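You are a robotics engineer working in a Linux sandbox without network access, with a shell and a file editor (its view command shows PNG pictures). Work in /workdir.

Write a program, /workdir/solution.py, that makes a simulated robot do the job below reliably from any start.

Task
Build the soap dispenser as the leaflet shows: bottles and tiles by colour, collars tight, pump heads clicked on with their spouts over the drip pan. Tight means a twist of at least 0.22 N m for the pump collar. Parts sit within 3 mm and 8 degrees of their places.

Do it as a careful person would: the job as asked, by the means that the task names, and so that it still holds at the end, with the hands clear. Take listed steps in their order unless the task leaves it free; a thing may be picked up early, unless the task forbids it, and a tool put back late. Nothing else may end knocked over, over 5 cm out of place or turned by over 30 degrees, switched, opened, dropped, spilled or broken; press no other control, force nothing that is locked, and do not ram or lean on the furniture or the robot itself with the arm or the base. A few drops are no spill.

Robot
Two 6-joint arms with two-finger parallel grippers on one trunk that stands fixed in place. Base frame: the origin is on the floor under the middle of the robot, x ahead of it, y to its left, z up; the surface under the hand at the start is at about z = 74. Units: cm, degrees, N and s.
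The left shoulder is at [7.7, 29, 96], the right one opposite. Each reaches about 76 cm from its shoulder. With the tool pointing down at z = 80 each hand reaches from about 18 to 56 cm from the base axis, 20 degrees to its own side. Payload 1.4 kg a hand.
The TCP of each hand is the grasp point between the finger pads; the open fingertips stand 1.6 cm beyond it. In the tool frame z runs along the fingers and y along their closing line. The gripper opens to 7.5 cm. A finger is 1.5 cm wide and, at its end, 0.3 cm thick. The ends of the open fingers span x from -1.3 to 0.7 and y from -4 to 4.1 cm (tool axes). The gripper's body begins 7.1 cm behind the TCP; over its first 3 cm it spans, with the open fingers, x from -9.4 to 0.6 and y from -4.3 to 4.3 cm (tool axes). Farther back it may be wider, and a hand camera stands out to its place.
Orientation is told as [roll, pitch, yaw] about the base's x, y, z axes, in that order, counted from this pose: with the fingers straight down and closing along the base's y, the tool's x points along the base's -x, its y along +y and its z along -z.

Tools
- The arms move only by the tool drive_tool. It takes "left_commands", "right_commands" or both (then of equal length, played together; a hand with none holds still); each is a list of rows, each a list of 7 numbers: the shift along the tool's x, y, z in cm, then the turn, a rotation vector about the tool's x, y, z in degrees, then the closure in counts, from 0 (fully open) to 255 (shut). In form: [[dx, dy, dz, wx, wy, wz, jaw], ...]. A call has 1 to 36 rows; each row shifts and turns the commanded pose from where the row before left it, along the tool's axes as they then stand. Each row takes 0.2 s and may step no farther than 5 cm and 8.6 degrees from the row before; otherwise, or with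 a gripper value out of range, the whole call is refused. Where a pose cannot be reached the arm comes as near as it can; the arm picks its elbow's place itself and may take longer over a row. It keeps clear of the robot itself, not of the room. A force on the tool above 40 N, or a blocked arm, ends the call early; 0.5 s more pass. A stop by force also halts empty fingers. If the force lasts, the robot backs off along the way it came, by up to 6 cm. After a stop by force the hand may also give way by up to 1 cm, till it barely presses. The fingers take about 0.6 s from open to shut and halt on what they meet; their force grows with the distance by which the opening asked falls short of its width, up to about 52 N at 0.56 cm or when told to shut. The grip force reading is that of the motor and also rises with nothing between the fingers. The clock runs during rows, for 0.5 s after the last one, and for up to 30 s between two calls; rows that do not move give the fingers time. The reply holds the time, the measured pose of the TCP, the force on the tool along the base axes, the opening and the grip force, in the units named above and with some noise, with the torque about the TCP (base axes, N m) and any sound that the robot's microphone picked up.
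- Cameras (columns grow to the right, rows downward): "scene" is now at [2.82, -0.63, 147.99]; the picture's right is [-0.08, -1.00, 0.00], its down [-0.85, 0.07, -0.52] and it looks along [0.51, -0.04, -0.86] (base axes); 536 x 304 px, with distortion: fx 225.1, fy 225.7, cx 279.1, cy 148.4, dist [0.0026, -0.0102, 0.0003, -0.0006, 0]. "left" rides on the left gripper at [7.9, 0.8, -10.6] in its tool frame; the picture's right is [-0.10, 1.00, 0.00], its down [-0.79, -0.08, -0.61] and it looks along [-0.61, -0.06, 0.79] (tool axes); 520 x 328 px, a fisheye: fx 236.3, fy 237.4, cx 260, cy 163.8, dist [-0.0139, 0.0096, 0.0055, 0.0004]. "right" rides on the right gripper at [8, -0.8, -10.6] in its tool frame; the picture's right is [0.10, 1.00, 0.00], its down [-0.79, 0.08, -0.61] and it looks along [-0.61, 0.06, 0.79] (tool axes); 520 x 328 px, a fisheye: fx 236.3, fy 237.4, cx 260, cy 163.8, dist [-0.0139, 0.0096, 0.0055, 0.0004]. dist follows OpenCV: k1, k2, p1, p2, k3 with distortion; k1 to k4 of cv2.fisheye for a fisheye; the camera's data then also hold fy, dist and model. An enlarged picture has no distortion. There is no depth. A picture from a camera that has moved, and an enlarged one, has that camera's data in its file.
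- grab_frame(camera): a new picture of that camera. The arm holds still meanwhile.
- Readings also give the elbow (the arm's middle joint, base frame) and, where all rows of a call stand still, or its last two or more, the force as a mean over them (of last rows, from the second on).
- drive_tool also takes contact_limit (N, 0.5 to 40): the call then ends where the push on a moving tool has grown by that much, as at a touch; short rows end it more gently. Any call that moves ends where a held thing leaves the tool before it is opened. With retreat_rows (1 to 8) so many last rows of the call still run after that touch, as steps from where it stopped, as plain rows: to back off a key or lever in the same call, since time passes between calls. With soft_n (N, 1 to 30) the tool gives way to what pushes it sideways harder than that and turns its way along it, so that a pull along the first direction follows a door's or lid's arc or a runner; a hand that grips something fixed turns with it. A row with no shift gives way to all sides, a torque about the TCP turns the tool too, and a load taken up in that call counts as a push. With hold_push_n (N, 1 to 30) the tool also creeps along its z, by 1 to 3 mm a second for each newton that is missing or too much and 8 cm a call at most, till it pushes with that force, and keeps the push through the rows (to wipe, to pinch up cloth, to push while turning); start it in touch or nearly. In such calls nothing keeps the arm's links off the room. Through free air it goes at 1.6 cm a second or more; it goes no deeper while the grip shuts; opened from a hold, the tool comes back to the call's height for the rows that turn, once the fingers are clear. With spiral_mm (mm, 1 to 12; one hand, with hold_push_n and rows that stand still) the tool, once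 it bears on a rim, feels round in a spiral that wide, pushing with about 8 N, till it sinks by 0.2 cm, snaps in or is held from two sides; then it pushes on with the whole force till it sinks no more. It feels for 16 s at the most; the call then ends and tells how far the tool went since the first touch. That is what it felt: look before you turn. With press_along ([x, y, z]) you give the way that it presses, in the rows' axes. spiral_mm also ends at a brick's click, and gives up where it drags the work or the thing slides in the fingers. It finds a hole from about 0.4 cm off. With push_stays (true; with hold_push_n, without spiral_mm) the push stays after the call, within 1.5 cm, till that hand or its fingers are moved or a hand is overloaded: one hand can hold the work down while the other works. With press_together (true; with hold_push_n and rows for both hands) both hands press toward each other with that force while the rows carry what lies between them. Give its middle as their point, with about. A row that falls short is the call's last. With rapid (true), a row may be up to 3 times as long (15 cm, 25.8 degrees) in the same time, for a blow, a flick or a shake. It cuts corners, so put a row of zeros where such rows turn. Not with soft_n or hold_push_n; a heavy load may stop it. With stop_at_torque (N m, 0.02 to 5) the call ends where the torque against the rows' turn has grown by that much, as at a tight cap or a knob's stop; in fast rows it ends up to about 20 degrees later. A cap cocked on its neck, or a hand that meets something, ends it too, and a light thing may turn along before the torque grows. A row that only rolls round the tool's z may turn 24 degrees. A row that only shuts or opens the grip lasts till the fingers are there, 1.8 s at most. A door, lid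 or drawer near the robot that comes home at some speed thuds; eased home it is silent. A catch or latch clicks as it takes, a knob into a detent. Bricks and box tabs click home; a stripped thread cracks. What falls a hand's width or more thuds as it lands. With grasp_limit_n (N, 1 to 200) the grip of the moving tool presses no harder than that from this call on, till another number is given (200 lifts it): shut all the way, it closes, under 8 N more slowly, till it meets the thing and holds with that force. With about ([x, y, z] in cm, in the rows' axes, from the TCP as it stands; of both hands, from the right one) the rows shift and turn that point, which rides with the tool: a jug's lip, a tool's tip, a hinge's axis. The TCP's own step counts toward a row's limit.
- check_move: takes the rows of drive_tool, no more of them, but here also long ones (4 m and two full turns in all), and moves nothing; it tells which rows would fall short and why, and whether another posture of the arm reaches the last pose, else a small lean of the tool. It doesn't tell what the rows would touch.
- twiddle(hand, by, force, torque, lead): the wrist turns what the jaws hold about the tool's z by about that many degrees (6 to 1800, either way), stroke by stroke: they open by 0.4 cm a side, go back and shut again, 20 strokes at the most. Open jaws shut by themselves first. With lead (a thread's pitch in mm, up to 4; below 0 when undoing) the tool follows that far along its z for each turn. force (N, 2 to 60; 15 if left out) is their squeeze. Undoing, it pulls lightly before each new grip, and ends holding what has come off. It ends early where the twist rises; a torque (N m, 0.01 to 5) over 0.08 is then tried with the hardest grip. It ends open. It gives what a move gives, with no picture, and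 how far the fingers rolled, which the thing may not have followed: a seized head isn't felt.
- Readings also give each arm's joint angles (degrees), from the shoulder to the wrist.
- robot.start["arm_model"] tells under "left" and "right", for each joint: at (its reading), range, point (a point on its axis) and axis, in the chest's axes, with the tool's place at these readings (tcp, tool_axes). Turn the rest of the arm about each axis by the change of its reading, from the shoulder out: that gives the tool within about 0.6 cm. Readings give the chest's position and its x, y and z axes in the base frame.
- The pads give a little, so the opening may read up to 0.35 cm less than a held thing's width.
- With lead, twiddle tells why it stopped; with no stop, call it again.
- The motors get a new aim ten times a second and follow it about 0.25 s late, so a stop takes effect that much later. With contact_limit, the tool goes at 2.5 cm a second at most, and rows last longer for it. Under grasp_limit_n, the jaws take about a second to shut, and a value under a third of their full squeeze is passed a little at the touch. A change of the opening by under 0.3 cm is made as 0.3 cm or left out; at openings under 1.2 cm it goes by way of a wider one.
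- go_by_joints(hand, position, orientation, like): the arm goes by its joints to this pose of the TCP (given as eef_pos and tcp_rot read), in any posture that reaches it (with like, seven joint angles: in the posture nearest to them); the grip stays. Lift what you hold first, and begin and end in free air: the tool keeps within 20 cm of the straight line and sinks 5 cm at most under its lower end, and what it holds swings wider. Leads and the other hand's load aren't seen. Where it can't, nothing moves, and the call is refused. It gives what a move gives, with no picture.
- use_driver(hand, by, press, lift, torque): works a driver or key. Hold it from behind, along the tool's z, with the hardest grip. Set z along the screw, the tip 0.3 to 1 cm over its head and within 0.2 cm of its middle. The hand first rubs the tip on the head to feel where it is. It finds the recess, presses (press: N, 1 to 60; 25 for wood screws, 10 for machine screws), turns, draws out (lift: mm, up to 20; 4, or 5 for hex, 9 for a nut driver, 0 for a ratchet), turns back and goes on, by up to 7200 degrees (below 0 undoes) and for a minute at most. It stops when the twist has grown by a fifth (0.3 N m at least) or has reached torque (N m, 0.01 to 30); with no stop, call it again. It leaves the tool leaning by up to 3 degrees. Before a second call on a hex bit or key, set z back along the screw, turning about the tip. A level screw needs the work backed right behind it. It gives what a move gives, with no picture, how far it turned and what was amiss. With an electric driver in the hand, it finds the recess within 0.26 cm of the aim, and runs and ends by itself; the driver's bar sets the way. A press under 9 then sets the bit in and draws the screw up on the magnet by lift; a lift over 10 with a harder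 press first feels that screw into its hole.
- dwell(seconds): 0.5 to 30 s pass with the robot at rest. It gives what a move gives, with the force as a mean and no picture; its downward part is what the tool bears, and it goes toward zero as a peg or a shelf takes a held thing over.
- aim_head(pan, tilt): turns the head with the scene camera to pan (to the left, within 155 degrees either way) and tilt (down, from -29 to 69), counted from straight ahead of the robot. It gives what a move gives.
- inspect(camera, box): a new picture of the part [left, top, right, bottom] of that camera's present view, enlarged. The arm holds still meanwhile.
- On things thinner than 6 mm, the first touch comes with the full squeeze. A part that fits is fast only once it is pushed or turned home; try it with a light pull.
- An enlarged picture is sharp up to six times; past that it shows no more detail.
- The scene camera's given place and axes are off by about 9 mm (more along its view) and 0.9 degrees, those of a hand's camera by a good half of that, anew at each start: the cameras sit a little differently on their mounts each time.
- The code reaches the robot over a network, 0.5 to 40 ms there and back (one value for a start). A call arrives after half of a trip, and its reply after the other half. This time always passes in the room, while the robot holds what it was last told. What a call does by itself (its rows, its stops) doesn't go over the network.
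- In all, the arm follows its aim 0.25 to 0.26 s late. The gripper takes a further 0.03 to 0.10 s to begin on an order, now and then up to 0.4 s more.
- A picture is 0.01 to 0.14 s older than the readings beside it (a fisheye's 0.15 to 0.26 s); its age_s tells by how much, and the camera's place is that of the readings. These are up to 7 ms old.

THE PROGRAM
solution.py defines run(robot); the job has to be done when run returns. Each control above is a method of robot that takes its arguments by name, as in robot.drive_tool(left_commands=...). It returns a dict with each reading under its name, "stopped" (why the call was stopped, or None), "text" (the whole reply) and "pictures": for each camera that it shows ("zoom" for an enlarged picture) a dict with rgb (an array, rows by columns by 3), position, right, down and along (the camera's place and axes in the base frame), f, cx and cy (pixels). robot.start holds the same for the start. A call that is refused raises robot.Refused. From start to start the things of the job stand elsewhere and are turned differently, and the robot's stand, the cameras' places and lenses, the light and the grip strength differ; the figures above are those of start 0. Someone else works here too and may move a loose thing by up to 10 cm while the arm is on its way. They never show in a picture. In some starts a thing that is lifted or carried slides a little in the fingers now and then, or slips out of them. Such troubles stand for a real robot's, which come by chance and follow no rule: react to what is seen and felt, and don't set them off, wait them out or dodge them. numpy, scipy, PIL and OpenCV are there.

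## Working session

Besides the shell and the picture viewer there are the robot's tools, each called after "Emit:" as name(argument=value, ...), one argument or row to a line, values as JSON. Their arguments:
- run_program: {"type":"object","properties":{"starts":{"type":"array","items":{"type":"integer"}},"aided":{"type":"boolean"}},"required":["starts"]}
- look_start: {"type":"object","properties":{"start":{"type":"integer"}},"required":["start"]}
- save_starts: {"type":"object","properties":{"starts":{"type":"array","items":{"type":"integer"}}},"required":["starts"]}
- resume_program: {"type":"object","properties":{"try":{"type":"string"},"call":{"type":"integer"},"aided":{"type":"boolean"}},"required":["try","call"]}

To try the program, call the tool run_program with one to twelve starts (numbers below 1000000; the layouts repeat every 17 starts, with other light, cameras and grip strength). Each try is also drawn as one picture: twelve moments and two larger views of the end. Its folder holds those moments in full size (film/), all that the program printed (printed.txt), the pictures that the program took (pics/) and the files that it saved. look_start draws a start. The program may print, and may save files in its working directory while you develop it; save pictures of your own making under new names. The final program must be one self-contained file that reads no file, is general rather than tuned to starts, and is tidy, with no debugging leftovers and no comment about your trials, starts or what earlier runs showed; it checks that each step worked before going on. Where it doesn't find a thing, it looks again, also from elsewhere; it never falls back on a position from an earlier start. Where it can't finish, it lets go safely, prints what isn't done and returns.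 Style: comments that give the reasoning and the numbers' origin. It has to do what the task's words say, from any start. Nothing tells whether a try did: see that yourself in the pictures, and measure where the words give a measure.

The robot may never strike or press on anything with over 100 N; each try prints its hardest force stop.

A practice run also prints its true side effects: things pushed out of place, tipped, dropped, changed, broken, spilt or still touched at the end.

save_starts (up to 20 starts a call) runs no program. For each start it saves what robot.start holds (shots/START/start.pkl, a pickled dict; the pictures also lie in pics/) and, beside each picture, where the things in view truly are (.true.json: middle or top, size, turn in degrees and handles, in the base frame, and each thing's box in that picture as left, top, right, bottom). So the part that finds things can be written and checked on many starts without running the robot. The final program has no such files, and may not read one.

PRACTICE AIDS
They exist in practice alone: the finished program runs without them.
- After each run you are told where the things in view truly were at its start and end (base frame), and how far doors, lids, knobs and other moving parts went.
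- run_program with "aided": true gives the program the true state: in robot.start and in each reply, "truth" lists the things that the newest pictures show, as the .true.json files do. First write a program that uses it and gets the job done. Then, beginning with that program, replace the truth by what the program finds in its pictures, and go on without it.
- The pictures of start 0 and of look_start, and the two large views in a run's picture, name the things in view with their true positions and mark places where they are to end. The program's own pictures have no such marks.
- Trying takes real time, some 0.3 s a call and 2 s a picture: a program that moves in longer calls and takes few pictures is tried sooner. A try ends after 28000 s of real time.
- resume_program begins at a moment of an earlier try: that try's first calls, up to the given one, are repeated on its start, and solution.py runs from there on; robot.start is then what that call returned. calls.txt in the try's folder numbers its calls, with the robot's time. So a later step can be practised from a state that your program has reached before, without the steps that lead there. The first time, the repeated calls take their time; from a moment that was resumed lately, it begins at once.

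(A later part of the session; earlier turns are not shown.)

```bash
cd /workdir && sed -n 1,260p src/build.py
```

```text
# ----------------------------------------------------------------------------
# The job
# ----------------------------------------------------------------------------

# Heights over the top of a bottle's neck, as felt and seen: the collar's underside where its thread
# begins and when it is home, and the underside of a head that has clicked on.
COLLAR_LOOSE, COLLAR_HOME, HEAD_HOME = -0.8, -1.5, 2.05
THREAD_PITCH = 0.25
# How far off a part that was put down is likely to be, and may be. Of a collar, only the height is in doubt.
PUT_SPREADS = [0.1, 0.1, 0.15, 1, 1, 1.5], [0.5, 0.5, 0.7, 6, 6, 8]
COLLAR_SPREADS = [0.05, 0.05, 0.3, 1, 1, 0.1], [0.2, 0.2, 0.6, 5, 5, 0.1]
HOOKED = 0.6  # a collar or head that has come this near its seat has caught, and would lift the bottle
# The task asks for 0.22 N m. The joints' friction blurs the reading by about 0.1, and the pads
# slip on the collar at 0.6 and more, without harm to the thread.
TIGHT = 0.38


def height_of(hand, goal):
    """How far the held part is over goal."""
    return offset(hand.pose @ hand.hold, goal)[2]


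def sits(part, miss):
    """Whether a part that is seen so far off its seat has gone home. The task allows 3 mm and 8 degrees."""
    # A pan with one end on its fence is 3.8 mm too high there. Sight errs by up to half of that, so
    # a look that comes out the same again and again is believed less.
    if part.kind is PANS and miss[2] + part.keyed * abs(np.radians(miss[3])) > 0.22 + 0.08 * part.refusals:
        return False
    # The yoke is hard to see among the bottles, but it cannot lie low unless it is in its place.
    return (np.linalg.norm(miss[:2]) < (0.5 if part.kind is YOKES else 0.33) and miss[2] < max(0.3, part.kind.caught)
            and np.linalg.norm(miss[3:5]) < 4 and (abs(miss[5]) < 5 or part.kind.turns is ROUND))


class Seat:
    """The place of a part in the finished dispenser."""

    def __init__(self, kind, colour, T):
        self.kind, self.colour, self.T = kind, colour, T
        self.name = f'{colour} {kind.name}' if colour else kind.name
        self.part, self.done = None, False

    def suits(self, part):
        return part.kind is self.kind and part.colour in (None, self.colour) and not part.built

    def take(self, part):
        self.part, part.T, part.built = part, self.T, True


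class Job(Workplace):
    def __init__(self, robot):
        super().__init__(robot)
        self.seats = []
        self.origin = None  # where the held part came from, and how far it goes down into that place

    def prepare(self):
        self.find_kit()
        neck = BASE_TOP + BOTTLE_TOP
        for kind, x, z in ((TILES, SLOT_X, BASE_TOP), (PANS, PAN_X, BASE_TOP), (BOTTLES, 0, BASE_TOP),
                           (YOKES, 0, BASE_TOP + SHOULDER), (INSERTS, 0, neck), (COLLARS, 0, neck + COLLAR_LOOSE),
                           (HEADS, 0, neck + HEAD_HOME)):  # the leaflet's order
            for colour, y in [(None, 0)] if kind in (PANS, YOKES) else zip(self.order, SOCKET_Y):
                self.seats.append(Seat(kind, colour, self.kit @ pose((x, y, z))))
        for hand in self.hands[::-1]:
            self.take_bearings(hand)
        # What is tall has to be known before the hands go down between the things.
        self.search_by_hand(lambda: all(p.T is not None for p in self.parts if p.kind in (BOTTLES, INSERTS)))

    def build(self):
        for kind in dict.fromkeys(seat.kind for seat in self.seats if not seat.done):
            if kind is BOTTLES:
                self.make_room()
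            # A bottle that lies or leans comes last, when there is room round it.
            for seat in sorted((s for s in self.seats if s.kind is kind and not s.done), key=lambda s: any(
                    s.suits(p) and p.colour and (p.T is None or lean_of(p.T) > 8) for p in self.parts)):
                troubles = []
                while not seat.done:
                    checkpoint(self, seat.name)  #DBG
                    try:
                        self.fill(seat)
                    except Trouble as why:
                        print(f'{seat.name}: {why}')
                        note('TROUBLE', seat.name, why)  #DBG
                        self.recover()
                        troubles.append(str(why))
                        if len(troubles) == 12 or troubles.count(str(why)) == 5:
                            return

    def make_room(self):
        """Moves those small parts into the open that the rising dispenser would shut in."""
        coming = [(s.kind.shapes[s.colour if s.kind is BOTTLES else None], s.T) for s in self.seats
                  if s.kind in (BOTTLES, YOKES, INSERTS, COLLARS)]

        def effort(part, T):
            return min((self.rate_grasps(hand, part, T, self.bodies(part) + coming) + part.kind.reluctance).min()
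                       for hand in self.hands)

        for part in self.parts:
            if part.kind in (COLLARS, HEADS) and part.T is not None and effort(part, part.T) > 8:
                plans = [self.plan(part, *place) for place in self.free_places(part, 30) if effort(part, place[0]) < 3]
                note('ROOM', part.name, part.T[:3, 3], effort(part, part.T), [p and round(p.cost) for p in plans])  #DBG
                if any(plans):
                    plan = min(filter(None, plans), key=lambda plan: plan.cost)
                    plan.final = False
                    try:
                        self.pick(part, plan)
                        self.put(plan)
                    except Trouble as why:
                        print(f'{part.name}: {why}')
                        self.recover()

    def fill(self, seat):
        """Brings a part to the seat and fastens it."""
        for part in self.parts:
            if seat.suits(part) and part.fallen and part.T is None:
                self.follow(part, seat)
        for _ in range(5):
            if seat.part is None:
                part, plan = self.choose(seat)
                note('=====', seat.name, plan.hand.name, 'final', plan.final, 'tilts', tilt_of(part.T @ plan.grasp), tilt_of(plan.goal @ plan.grasp), 'cost', plan.cost, plan.goal[:3, 3])  #DBG
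                self.pick(part, plan)
                self.put(plan)
                if plan.final:
                    seat.take(part)
        if seat.part is None:
            raise Trouble('it was set down again and again on its way')
        if seat.kind is COLLARS:
            self.tighten(seat)
        if seat.kind is HEADS:
            self.straighten(seat)
        seat.done = True

    def follow(self, part, seat):
        """Looks whether a part that fell has dropped straight into the seat, or back into the rack."""
        for T in (seat.T, self.origin[0]) if part.kind is INSERTS else (seat.T,):
            if np.linalg.norm((T - part.last)[:2, 3]) < 5 and not self.haunted(T):
                hand, part.T = self.nearer_hand(T), T
                if self.hover(hand, apply(T, (0, 0, part.top)), 8, 0) and self.measure(hand, part, *PUT_SPREADS):
                    note('FOLLOWED', part.name, offset(part.T, T))  #DBG
                    if part.kind is COLLARS and apart(part.T, T)[0] < HOOKED:
                        seat.take(part)
                    return
                part.T = None

    def choose(self, seat):
        """The part for the seat that is easiest to bring there, and the plan for it."""
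        parts = [p for p in self.parts if seat.suits(p)]
        parts = [p for p in parts if p.fallen] or parts  # it may lie in the way of the others
        if all(p.T is None for p in parts) or any(p.T is None and p.last is not None for p in parts):
            self.search(lambda: any(p.T is not None for p in parts))
        parts = [p for p in parts if p.T is not None]
        if not parts:
            self.ghosts.clear()
            raise Trouble('it is nowhere to be seen')
        best = None
        for count in (0, 30, 90, 250):
            for part in parts:
                if part.kind is INSERTS:  # it cannot stand, but it can wait in another bottle
                    stops = [(s.T, INSERTS.entry) for s in self.seats if count and s.kind is INSERTS and s is not seat
                             and not any(p.T is not None and apart(p.T, s.T)[0] < 1 for p in self.parts if p.kind is INSERTS)]
                else:
                    stops = []
                plan = self.plan(part, seat.T, part.kind.entry, stops + self.free_places(part, count))
                if plan and (best is None or plan.cost < best[1].cost):
                    best = part, plan
            if best and (count or best[1].cost < 18):
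                return best
        for part in parts:  # it may lie close to something, and not quite as it seemed from afar
            hand, part.gape = self.nearer_hand(part.T), 0.8
            if self.hover(hand, apply(part.T, part.middle), 10, 0):
                self.find_again(hand, part)
        raise Trouble('no hand can take it there')

    def find_again(self, hand, part, close=False):
        """Measures a loose part that was last seen from afar, or close by. If it is gone, it counts as lost."""
        loose = leeway(self.kit, part.solids, part.T)
        if part.fallen or part.kind is INSERTS or 2 < lean_of(part.T) % 90 < 88:
            loose = max(loose, (0.3, 3, 3) if part.fallen else (0.3, 2, 2))
        spreads = [0.5, 0.5, *loose, 4], [1.2, 1.2, *loose, 12]
        if close:
            spreads = [0.12, 0.12, *np.add(loose, (0.08, 0, 0)) / (1.5, 3, 3), 1.5], [0.5, 0.5, *loose, 5]
        if not self.measure(hand, part, *spreads):
            self.miss(part)
            raise Trouble(f'the {part.name} is not where it was')

    def recover(self):
        """Empties the hands and gets them clear, so that a step can begin anew, and in another way."""
        hand, T = self.errand
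        hand.mishaps.append(T)
        for hand in self.hands:
            part = hand.held
            for seat in self.seats if part and part.kind in (COLLARS, HEADS) else ():
                if seat.kind is part.kind and apart(hand.pose @ hand.hold, seat.T)[0] < HOOKED:
                    seat.take(part)
                    hand.held = None
            try:
                if hand.held and hand.width > 0.45 * hand.gripped:
                    self.set_down(hand)
            except Trouble as why:
                print(f'{part.name}: {why}')
            if hand.held:
                part.lose(hand.pose @ hand.hold)
                hand.held = None
            if hand.jaw == counts(0):
                hand.set_jaws(hand.width + 1)
            try:
                hand.lift(max(0.0, min(4, TABLE_TOP + 22 - hand.pose[2, 3])))
            except Trouble:
                pass

    def set_down(self, hand):
        """Sets the held part on the open mat, as it now sits in the fingers, or else back where it was."""
        part, grasp = hand.held, inv(hand.hold)
        places = [self.origin, *self.free_places(part, 40)]
        poses = np.array([T for T, _ in places]) @ grasp
        cost = self.rate(hand, poses, hand.gripped + 0.9, 2.3, self.bodies(part))
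        cost += np.linalg.norm((poses - hand.pose)[:, :3, 3], axis=1) / 20
        cost[0] = min(cost[0], 100) + 8
        T, entry = places[cost.argmin()]
        self.put(Plan(hand, grasp, hand.gripped + 0.1, T, T, entry, False, 0))

    # -- taking and placing

    def pick(self, part, plan):
        self.grip(part, plan)
        if not plan.hand.lift(part.draw + 2):
            raise Trouble(f'the {part.name} does not come free')

    def grip(self, part, plan):
        hand = plan.hand
        self.use(hand)
        hand.jaw = counts(plan.width + part.gape)
        self.travel(hand, up(4) @ part.T @ plan.grasp)
        for n in range(5):
            self.find_again(hand, part, close=n > 0)
            miss = apply(hand.pose, PAD) - apply(part.T @ plan.grasp, PAD)
            note('pick miss', miss, apart(hand.pose, part.T @ plan.grasp)[1])  #DBG
            if np.linalg.norm(miss) < 0.15 + 0.1 * n and apart(hand.pose, part.T @ plan.grasp)[1] < 1.5 + n:
                break
            if n and miss[2] > 0.3 and hand.lag > 0.4 and hand.force[2] > 6:
                raise Trouble(f'the fingers meet something beside the {part.name}')
            # The fingers only go down round the part from right above it.
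            hand.approach(up(3 * (np.linalg.norm(miss[:2]) > 1)) @ part.T @ plan.grasp)
        else:
            raise Trouble(f'the hand does not settle at the {part.name}')
        if apply(part.T, part.points)[:, 2].max() < ground(self.kit, part.T[:3, 3]) + 1:
            # So flat a thing is only caught by fingertips that touch the ground.
            for _ in range(5):
                if hand.lag < 0.6 and hand.force[2] < 6:
                    hand.lift(-0.25)
        hold = inv(hand.pose) @ part.T
        hold[1, 3] -= apply(hold, apply(plan.grasp, PAD))[1]  # the fingers centre what they take
        hand.set_jaws(0, grasp_limit_n=part.kind.squeeze)
        if not plan.width - 0.45 < hand.width < plan.width + 0.3:
            if hand.width < 0.2 and part.fallen:
                self.miss(part)
            raise Trouble(f'the fingers shut to {hand.width} cm on the {part.name}')
        self.origin = part.T, part.draw - 0.5
        self.ghosts.clear()
```

```bash
cd /workdir && sed -n 261,520p src/build.py
```

```text
        hand.held, hand.hold, hand.grip, hand.gripped = part, hold, hold, hand.width

    def check_hold(self, hand, learn=True, margin=0.2):
        """Looks at the held part and what is round it; gives the part's pose in the room.

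        One view fixes a small part's turn less well than its pose before the grip did, so that
        pose counts unless the part fits better by margin after a slide between the pads."""
        part = hand.held
        views = self.survey(hand, apply(hand.pose @ hand.hold, part.middle), part.size, learn)
        T = views[0].T @ inv(hand.mount)
        roll = np.r_[0, 0, 0, hand.grip[:3, 2]]  # what is round can also roll between the pads
        firm, slid = (self.fit(hand, part, views, T @ hand.grip, T @ pose(PAD), spread(s) + np.outer(roll, roll) * a ** 2)
                      for s, a in (([0.07, 0.04, 0.07, 0.4, 0.6, 0.4], 1), ([0.5, 0.06, 0.6, 1, 8, 1], 6)))
        # The edges of its fence can suit the pale pan better than its own do.
        if slid.support > 0.5 and slid.score > firm.score + margin and not (part.kind is PANS and firm.support > 0.7):
            note('SLID', slid.delta)  #DBG
            hand.grip = hand.hold = inv(T) @ slid.motion @ T @ hand.grip
        elif firm.support > 0.42:
            hand.hold = inv(T) @ firm.motion @ T @ hand.grip
        part.T = T @ hand.hold
        return part.T

    def align(self, hand, goal, within, margin):
        """Brings the held part to goal by sight, unless it comes to bear on something."""
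        for n in range(4):
            hand.approach(goal @ inv(hand.hold))
            miss = offset(self.check_hold(hand, margin=margin), goal)
            note('align', miss)  #DBG
            reach = np.linalg.norm(miss[:2]) + 0.5 * abs(np.radians(miss[5])) * hand.held.keyed
            if reach < within + 0.03 * n and np.abs(miss[3:5]).max() < 1 + 0.3 * n or hand.force[2] > 10:
                break

    def put(self, plan):
        """Sets the held part into its place, lets go and sees that it sits."""
        hand, goal = plan.hand, plan.held_at
        part = hand.held
        self.travel(hand, up(plan.entry + 2) @ goal @ inv(hand.hold))
        self.check_hold(hand)
        if apart(inv(hand.hold), plan.grasp)[1] > 6 and np.isinf(self.rate(
                hand, np.array([goal @ inv(hand.hold)]), hand.width, 0, self.bodies(part))[0]) and plan.final:
            raise Trouble('it has turned too far between the fingers')
        hand.heard = ''
        for attempt in range(4):
            self.align(hand, up(plan.entry + 0.4) @ goal, 0.08 if plan.fitted else 0.3, (0.2, 0.04)[attempt % 2])
            told(self, hand, goal)  #DBG
            if self.push_home(plan) or attempt == 3 and not plan.final:
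                break
            note('BLOCKED', attempt)  #DBG
            told(self, hand, goal)  #DBG
            hand.lift(max(1.0, plan.entry + 1 - height_of(hand, goal)))
        else:
            raise Trouble('it does not go in')
        self.release(hand, plan.width)
        part.T = goal = plan.goal
        if part.kind in (COLLARS, HEADS) and plan.final:  # these are looked at as they are fastened
            return
        if part.kind is PANS:  # only its long side tells how high each end is
            self.hover(hand, goal[:3, 3], 14, 0)
        miss = self.examine(hand, part, *PUT_SPREADS, lambda miss: sits(part, miss) or not plan.final)
        if miss is None:
            part.lose(goal)
            raise Trouble('it is not to be seen where it was put')
        if plan.final:
            if not sits(part, miss):
                part.refusals += 1
                raise Trouble('it does not sit right')
            part.T = goal

    def examine(self, hand, part, near, far, good):
        """How far the part is off its supposed pose, or None if it is not to be seen. One view is
        unsure along its line of sight, so a miss that is not good gets a second look from elsewhere."""
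        supposed, seen = part.T, []
        part.built = False  # it is no landmark while it is in doubt
        for again in (False, True):
            part.T, yaw = supposed, yaw_of(hand.pose @ pose(R=DOWN))
            if again and not self.hover(hand, apply(supposed, (0, 0, part.top)), 8, yaw - math.copysign(40, yaw)):
                break
            if self.measure(hand, part, near, far):
                seen.append(part.T)
                note('RESULT', part.name, offset(part.T, supposed))  #DBG
                if good(offset(part.T, supposed)):
                    break
        told(self, hand, supposed)  #DBG
        part.T = between(seen[0], seen[-1], 0.5) if seen else supposed
        return offset(part.T, supposed) if seen else None

    def push_home(self, plan):
        """Takes the held part down into its place, and tells whether it went in."""
        hand, goal, kind = plan.hand, plan.held_at, plan.hand.held.kind
        caught = kind.caught if plan.fitted else 0.8
        self.lower(hand, goal, caught)
        if kind is HEADS and plan.final:
            return height_of(hand, goal) < kind.entry + 0.3 and self.click(hand, goal)
        if kind is PANS and plan.final:
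            self.rub_in(hand, goal)
        return height_of(hand, goal) < max(caught, HOOKED * (kind is COLLARS))

    def lower(self, hand, goal, caught):
        """Lowers the held part until it bears on something, more gently once it is less than caught over goal.

        The push shows in the force reading, which friction blurs by 2.5 N, and in how far the soft
        arm trails its command. Some 7 N slide a part down a lead-in; short steps keep it under 15."""
        top = height_of(hand, goal)
        for _ in range(40):
            height = height_of(hand, goal)
            left = height - hand.lag + 0.5
            if left < 0.05 or max(hand.force[2], 9 * hand.lag) > (7 if height > caught else 4.5):
                break
            hand.lift(-min(left, 1.0 if 2.3 < height < top - 0.7 else 0.45), 0.5, still=1)
        note('felt', offset(hand.pose @ hand.hold, goal))  #DBG

    def rub_in(self, hand, goal):
        """The pan's end mirrors what is round it, which can mislead the eye by its rim's 3 mm. Rubbed
        lengthwise under a light push, it drops inside its fence. The soft arm takes up 1 cm of each stroke."""
        T = hand.poses(hand.aimed)
        for shift in (1.8, -1.8, 0):
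            hand.move(pose(shift * goal[:3, 1]) @ T, 0.25)

    def click(self, hand, goal):
        """Presses the held head down its stem, and tells whether it snapped on. That takes 25 N at the most."""
        T, lead = hand.poses(hand.aimed), np.zeros(3)
        while 'snap' not in hand.heard and hand.force[2] < 30 and lead[2] > -3.5:
            # Under the push the soft arm swerves, which would cock the head if it were not steered back.
            lead -= [*0.6 * offset(hand.pose @ hand.hold, goal)[:2], 0.3]
            hand.move(pose(lead) @ T, 0.4, still=2)
            note('click', hand.force[2], offset(hand.pose @ hand.hold, goal), hand.heard)  #DBG
        told(self, hand, goal)  #DBG
        # The arm is eased again: pulling would lift the bottle, and pushing would make it jump.
        hand.move(up(lead[2] + max(0.0, hand.lag - 0.2)) @ T, 0.4, still=2)
        note('eased', hand.force[2], offset(hand.pose @ hand.hold, goal))  #DBG
        return 'snap' in hand.heard or height_of(hand, goal) < 0.3

    def release(self, hand, width):
        hand.held = None
        hand.set_jaws(width + 0.8)
        hand.lift(4)

    def straighten(self, seat):
        """Sees that the head's spout points over the pan, and turns it there if it does not."""
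        part = seat.part
        hand = min(self.hands, key=lambda hand: apart(hand.pose, seat.T)[0])
        for turns_left in (2, 1, 0):
            part.T = seat.T
            miss = self.examine(hand, part, [0.06, 0.06, 0.1, 1.2, 1.2, 8], [0.1, 0.1, 0.3, 2, 2, 15],
                                lambda miss: abs(miss[5]) < 5)
            if miss is None or abs(miss[5]) < 5:  # unseen, it still is where it was felt and heard to go on
                part.T, part.built = seat.T, True
                return
            part.T = seat.T @ spin(miss[5])
            plan = turns_left and self.plan(part, seat.T, 0)
            if not plan:
                raise Trouble('its spout does not point over the pan')
            hand = plan.hand
            self.grip(part, plan)
            hand.turn(hand.poses(hand.aimed), -offset(part.T, seat.T)[5], still=3, stop_at_torque=0.3)
            self.release(hand, plan.width)

    # -- the collars

    def strokes(self, seat):
        """The hand, its pose on the collar and the yaws from there through which it can best turn it."""
        best, yaws = None, np.arange(-130, 131, 10)
        for hand, tilt in itertools.product(self.hands, (0, 10, 20, 28, 35, 42, 48, 54)):
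            grip = seat.T[:3, 3] + (0, 0, 1.45 + COLLAR_HOME - COLLAR_LOOSE)
            poses = np.array([tool(grip, yaw, tilt) @ pose(-PAD) for yaw in yaws])
            costs = self.rate(hand, poses, 4.3, 4, self.bodies(seat.part))
            for first, steps in itertools.product(range(len(yaws)), range(3, 13)):
                if first + steps < len(yaws):
                    cost = costs[first:first + steps + 1].max() + 60 / steps + (apart(hand.pose, poses[first])[0] > 15)
                    if np.isfinite(cost) and (best is None or cost < best[0]):
                        best = cost, hand, poses[first + steps // 2], -10 * (steps // 2), 10 * (steps - steps // 2)
        if best is None:
            raise Trouble('no hand can turn it')
        note('STROKES', best[0], best[1].name, tilt_of(best[2]), yaw_of(best[2] @ pose(R=DOWN)), best[3:])  #DBG
        return best[1:]

    def tighten(self, seat):
        """Screws the collar down clockwise, stroke by stroke, until it is tight."""
        part = seat.part
        hand, T, end, start = self.strokes(seat)
        self.use(hand)
        hand.jaw = counts(4.2)
        self.travel(hand, up(4) @ T)
        if self.examine(hand, part, *COLLAR_SPREADS, lambda miss: True) is None:
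            seat.part = None
            part.lose(seat.T)
            raise Trouble('the collar is not on its bottle')
        # How far it stands above its home; the hand goes down with it.
        above = np.clip(part.T[2, 3] - seat.T[2, 3] + COLLAR_LOOSE - COLLAR_HOME, 0, COLLAR_LOOSE - COLLAR_HOME)
        if apart(hand.pose, up(4) @ T)[0] > 1.5:
            self.travel(hand, up(4) @ T)
        hand.approach(up(above) @ T)
        for angle in (end, start):  # a look at either end teaches the arm's errors along the stroke
            hand.turn(T, angle, -above, still=2)
            self.survey(hand, apply(part.T, part.middle), part.size)
        turned, friction, tight = 0, [], False
        while not tight and turned < 2200:
            hand.turn(T, start, -above, still=0)
            hand.set_jaws(0, grasp_limit_n=200 if above < 0.2 else 35)
            if not 2.9 < hand.width < 3.6:
                if part.fallen:
                    seat.part = None
                    self.miss(part)
                raise Trouble(f'the fingers shut to {hand.width} cm on the collar')
            # 2.5 mm of lead press the thread together with 3 or 4 N, and keep the bottle down.
            whole = hand.turn(T, end, 0.25 - above, still=2, stop_at_torque=0.15)
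            angle = yaw_of(hand.pose @ inv(T))
            turned += start - angle
            above = max(0.0, above - THREAD_PITCH * (start - angle) / 360)
            if whole:
                friction.append(hand.torque[2])
            elif angle - end > 22:
                tight = self.pull_tight(hand, T, angle, np.median(friction or [0.05]))
            note('stroke', turned, above, whole, hand.torque, tight)  #DBG
            hand.set_jaws(4.2)
        hand.lift(4)
        part.T = home = up(COLLAR_HOME - COLLAR_LOOSE) @ seat.T
        miss = self.examine(hand, part, *COLLAR_SPREADS, lambda miss: miss[2] < 0.3)
        note('TURNED', turned, tight)  #DBG
        if not tight or miss is not None and miss[2] > 0.35:
            raise Trouble('the collar does not come tight')
        part.T, part.built = home, True

    def pull_tight(self, hand, T, angle, friction):
        """Turns on in small steps, each of which adds about 0.1 N m once the collar is home."""
        hand.set_jaws(0, grasp_limit_n=200)
        sink, most = (T - hand.poses(hand.aimed))[2, 3] + 0.1, 0
        for _ in range(8):
            angle -= 2.5
            hand.turn(T, angle, sink, still=3)
            most = max(most, hand.torque[2] - friction)
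            if most > TIGHT:
                break
        hand.turn(T, angle + 2.5, sink, still=2)  # unwinds the arm, so that it does not spring when the fingers open
        return most > TIGHT - 0.06

    def finish(self):
        """Gets the hands clear and says what is left."""
        try:
            self.park(*self.hands)
        except Trouble as why:
            print(why)
        left = [seat.name for seat in self.seats if not seat.done]
        print('The dispenser is built.' if self.seats and not left else 'Not done: ' + (', '.join(left) or 'everything'))


def run(robot):
    robot = Counted(robot)  #DBG
    job = Job(robot)
    try:
        job.prepare()
        job.build()
    except Trouble as why:
        print(why)
    job.finish()
```

```bash
cd /workdir && cp -r src tmp/src_041 && cat tmp/ed.py && awk 'length>120{print FILENAME":"FNR": "length}' src/{geo,vision,model,parts,find,hand,job,build}.py | wc -l && grep -nv '#DBG' src/{geo,vision,model,parts,find,hand,job,build}.py | awk -F: '{l=$0; sub(/^[^:]*:[^:]*:/,"",l); if (length(l)>120) print $1":"$2": "l}'
cat > tmp/names.py <<'E'
import ast, builtins, symtable, sys, re, collections
src=open(sys.argv[1]).read()
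t=symtable.symtable(src,'s','exec')
glob={s.get_name() for s in t.get_symbols() if s.is_assigned() or s.is_imported() or s.is_namespace()}
used=set()
def walk(tb):
    for s in tb.get_symbols():
        if (s.is_global() or tb is t) and s.is_referenced():
            used.add(s.get_name())
            if s.get_name() not in glob and not hasattr(builtins,s.get_name()): print('undefined',s.get_name(),'in',tb.get_name())
        if tb.get_type()=='function' and s.is_local() and not s.is_referenced() and s.get_name()not in('_','self','.0'):
            if not any(s.get_name() in [x.get_name() for x in c.get_symbols()] for c in tb.get_children()): print('unused local',s.get_name(),'in',tb.get_name())
    for c in tb.get_children(): walk(c)
walk(t)
print('unused globals',glob-used)
tree=ast.parse(src)
st=collections.Counter(); ld=collections.Counter()
for n in ast.walk(tree):
    if isinstance(n,ast.Attribute): (st if isinstance(n.ctx,ast.Store) else ld)[n.attr]+=1
    if isinstance(n,ast.ClassDef):
        for f in n.body:
            if isinstance(f,ast.FunctionDef): st[f.name]+=1
print('attrs never read',[a for a in st if a not in ld])
E
python3 tmp/names.py solution.py
```

```text
def sub(f,old,new):
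    f='/workdir/src/'+f+'.py'; s=open(f).read(); assert s.count(old)==1,(f,old,s.count(old)); open(f,'w').write(s.replace(old,new))
def span(f,a,b,new):
    f='/workdir/src/'+f+'.py'; s=open(f).read(); assert s.count(a)==1,(a,s.count(a)); i=s.index(a); j=s.index(b,i); open(f,'w').write(s[:i]+new+s[j:])
37
src/vision.py:231:     rim = (np.clip((inside - outside - 0.08) / 0.17, 0, 1) * np.clip((inside - 0.1) / 0.2, 0, 1) * np.clip((0.85 - outside) / 0.2, 0, 1)
src/vision.py:233:     fold = np.clip((np.minimum(inside, outside) - 0.05) / 0.15, 0, 1) * np.clip((np.maximum(inside, outside) - 0.4) / 0.2, 0, 1)
src/model.py:86: PAN = [block((-1.6, -9, 1.47), (1.6, 9, 1.5), 'steel'), block((-1.59, -8.99, 0), (1.59, 8.99, 1.47), 'other', mute=True)]
src/model.py:119: BODY_SKIN = np.vstack([[(x, y, -5.9 if abs(y) < 2 else -5.0) for x in np.linspace(-9.4, 0.9, 18) for y in np.linspace(-4.6, 4.6, 16)],
src/parts.py:25:     TILTS = (-135, -120, -105, -90, -75, -60, -50, -40, -30, -15, 0, 10, 20, 28, 35, 42, 48, 54, 60, 75, 90, 105, 120, 135)
src/parts.py:46:              for y, z, cost in ((2.5, 1.6, 0), (0, 1.6, 2), (5, 1.6, 2), (-3, 1.6, 5), (1, 1.9, 10))], (0, 180), 0.4, 0.2)
src/parts.py:49:                [((0, 0, 9.5), ROUND, 2.5, 0), ((0, 0, 6.2), SQUARE, 4.6, 3), ((0, 0, 4.6), SQUARE, 4.6, 4)], SQUARE, 1.4, 0.4)
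src/parts.py:55: COLLARS = Kind('collar', {None: COLLAR}, [Rest(0)], [Rest(360, (0, 90, 0), (0, 0, 1), 1.65), Rest(0, (0, 180, 0), height=2)],
src/parts.py:58:              [Rest(360, (0, 180, 0), height=1.85), *(Rest(360, (side * 90, 0, 0), (0, 0, 0.9), 1.15) for side in (1, -1))],
src/find.py:65:         like = (hues @ hue > depth * hue @ hue) & (hues @ hue > 0.7 * np.linalg.norm(hue) * np.linalg.norm(hues, axis=2))
src/find.py:137:         tints = tint(cv2.copyMakeBorder(view.image, 0, 2, 0, 2, cv2.BORDER_REPLICATE)[:view.size[1] + 1:2, :view.size[0] + 1:2])
src/find.py:144:                 self.covered[bare], self.lighter[bare] = np.clip(np.linalg.norm(unlike, axis=1) - 1, 0, 1), unlike[:, 0] > 0.5
src/find.py:164:         return np.array([np.maximum(cv2.dilate(m, np.ones((3, 3))), 0.7 * cv2.dilate(m, np.ones((5, 5)))) for m in maps])
src/find.py:172:         covered = self.covered * ~(self.lighter & (shown[0].paint == PAINT['dark']))  # the mat's white print is no spout
src/find.py:200:                     score += maps[self.sector(outward)[:, None], v, u].mean(0) * np.minimum(covered[j, i].mean(0) / 0.6, 1)
src/find.py:224:                 fit = Fit([self.view], [(solids + rest.stand, T)], known, pose(apply(T, middles[0])), spread(spreads), small=True)
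src/hand.py:126:         points = np.vstack([finger_skin(6)[::8], PALM[0].points[::8], WRIST[2].points, apply(self.mount, CAMERA.points)])
src/hand.py:131:         """How far the wrist's two motors and the forearm's end keep from the bodies. They fit into balls of 4 cm radius."""
src/hand.py:212:         poses = [up(-drop - min(4 * share, 1) * (sink - drop)) @ axis @ spin(first + share * (angle - first)) @ inv(axis) @ T
src/job.py:90:         cost = self.rate(hand, T @ kind.grasps, kind.widths + part.gape, max(part.draw + 2, 4), bodies + [(part.solids, T)])
src/job.py:100:         goals = np.array([[T @ pose(R=rpy(0, -lean, 0)) @ spin(turn) for lean, turn in zip(leans, turns)] for T, _ in places])
src/job.py:104:             there = np.vstack([self.rate(hand, some[:, :, None] @ kind.grasps, kind.widths + 0.8, rise, self.bodies(part))
src/job.py:171:             away = np.linalg.norm(poses[:, None, :2, 3] - ends[:, :2, 3], axis=2) + 0.1 * np.abs(path[:, None, 5] - path[[0, -1], 5])
src/job.py:200:         poses = np.array([tool(at, yaw + more, tilt) @ up(-height / math.cos(math.radians(tilt))) for more, tilt in choices])
src/job.py:202:         cost += 10 * ((poses @ hand.mount)[:, 0, 3] < min(PLATE[0].box[-1, 0], 40 - at[0]))  # the plate hides what is near
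src/job.py:257:             found = [(T, rest) for T, rest in finder.find(solids, rests, self.bodies() + arms, len(lost) + len(self.ghosts))
src/job.py:266:                                  kind in (COLLARS, HEADS) and (part.last is not None or leeway(self.kit, solids, T)[1] > 1))
src/job.py:276:         for T in [T for T in guesses if np.abs(apply(T, middles) - apply(part.T, middles)).max() < 1.3][:150 * bool(views)]:
src/job.py:278:                 fit = Fit(views, [(part.solids, T)], self.bodies(part), pose(at), spread([shift] * 3 + [turn] * 3), small=True, tries=800)
src/job.py:339:             if not self.settled(done) and any(p.T is None and p.fallen for p in self.parts) and self.hover(hand, at, 20, -20 * hand.side):
src/build.py:161:                              and not any(p.T is not None and apart(p.T, s.T)[0] < 1 for p in self.parts if p.kind is INSERTS)]
src/build.py:272:         firm, slid = (self.fit(hand, part, views, T @ hand.grip, T @ pose(PAD), spread(s) + np.outer(roll, roll) * a ** 2)
src/build.py:504:         print('The dispenser is built.' if self.seats and not left else 'Not done: ' + (', '.join(left) or 'everything'))
unused local view in sensitivity
unused local edges in sensitivity
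unused local pivot in sensitivity
unused local others in __init__
unused local moved in __init__
unused local at in lathe
unused local turns in lathe
unused local radius in rod
unused local up in rod
unused local radius in rounded
unused local middle in rounded
unused local half in rounded
unused local x in fence
unused local y in fence
unused local half_x in fence
unused local half_y in fence
unused local s in fence
unused local opening in finger_skin
unused local face in brightness
unused local score in guesses
unused local maps in find
unused local sink in turn
unused local axis in turn
unused local drop in turn
unused local but in bodies
unused local points in rate
unused local rise in plan
unused local arriving in plan
unused local T in plan
unused local lack in travel
unused local marks in travel
unused local height in hover
unused local yaw in hover
unused local name in look_over
unused local hand in study
unused local middles in study
unused local tilt in strokes
unused local grip in strokes
unused local miss in lambda
unused globals {'run', 'SECTIONS'}
attrs never read ['ends', 'reply', 'seen']
```

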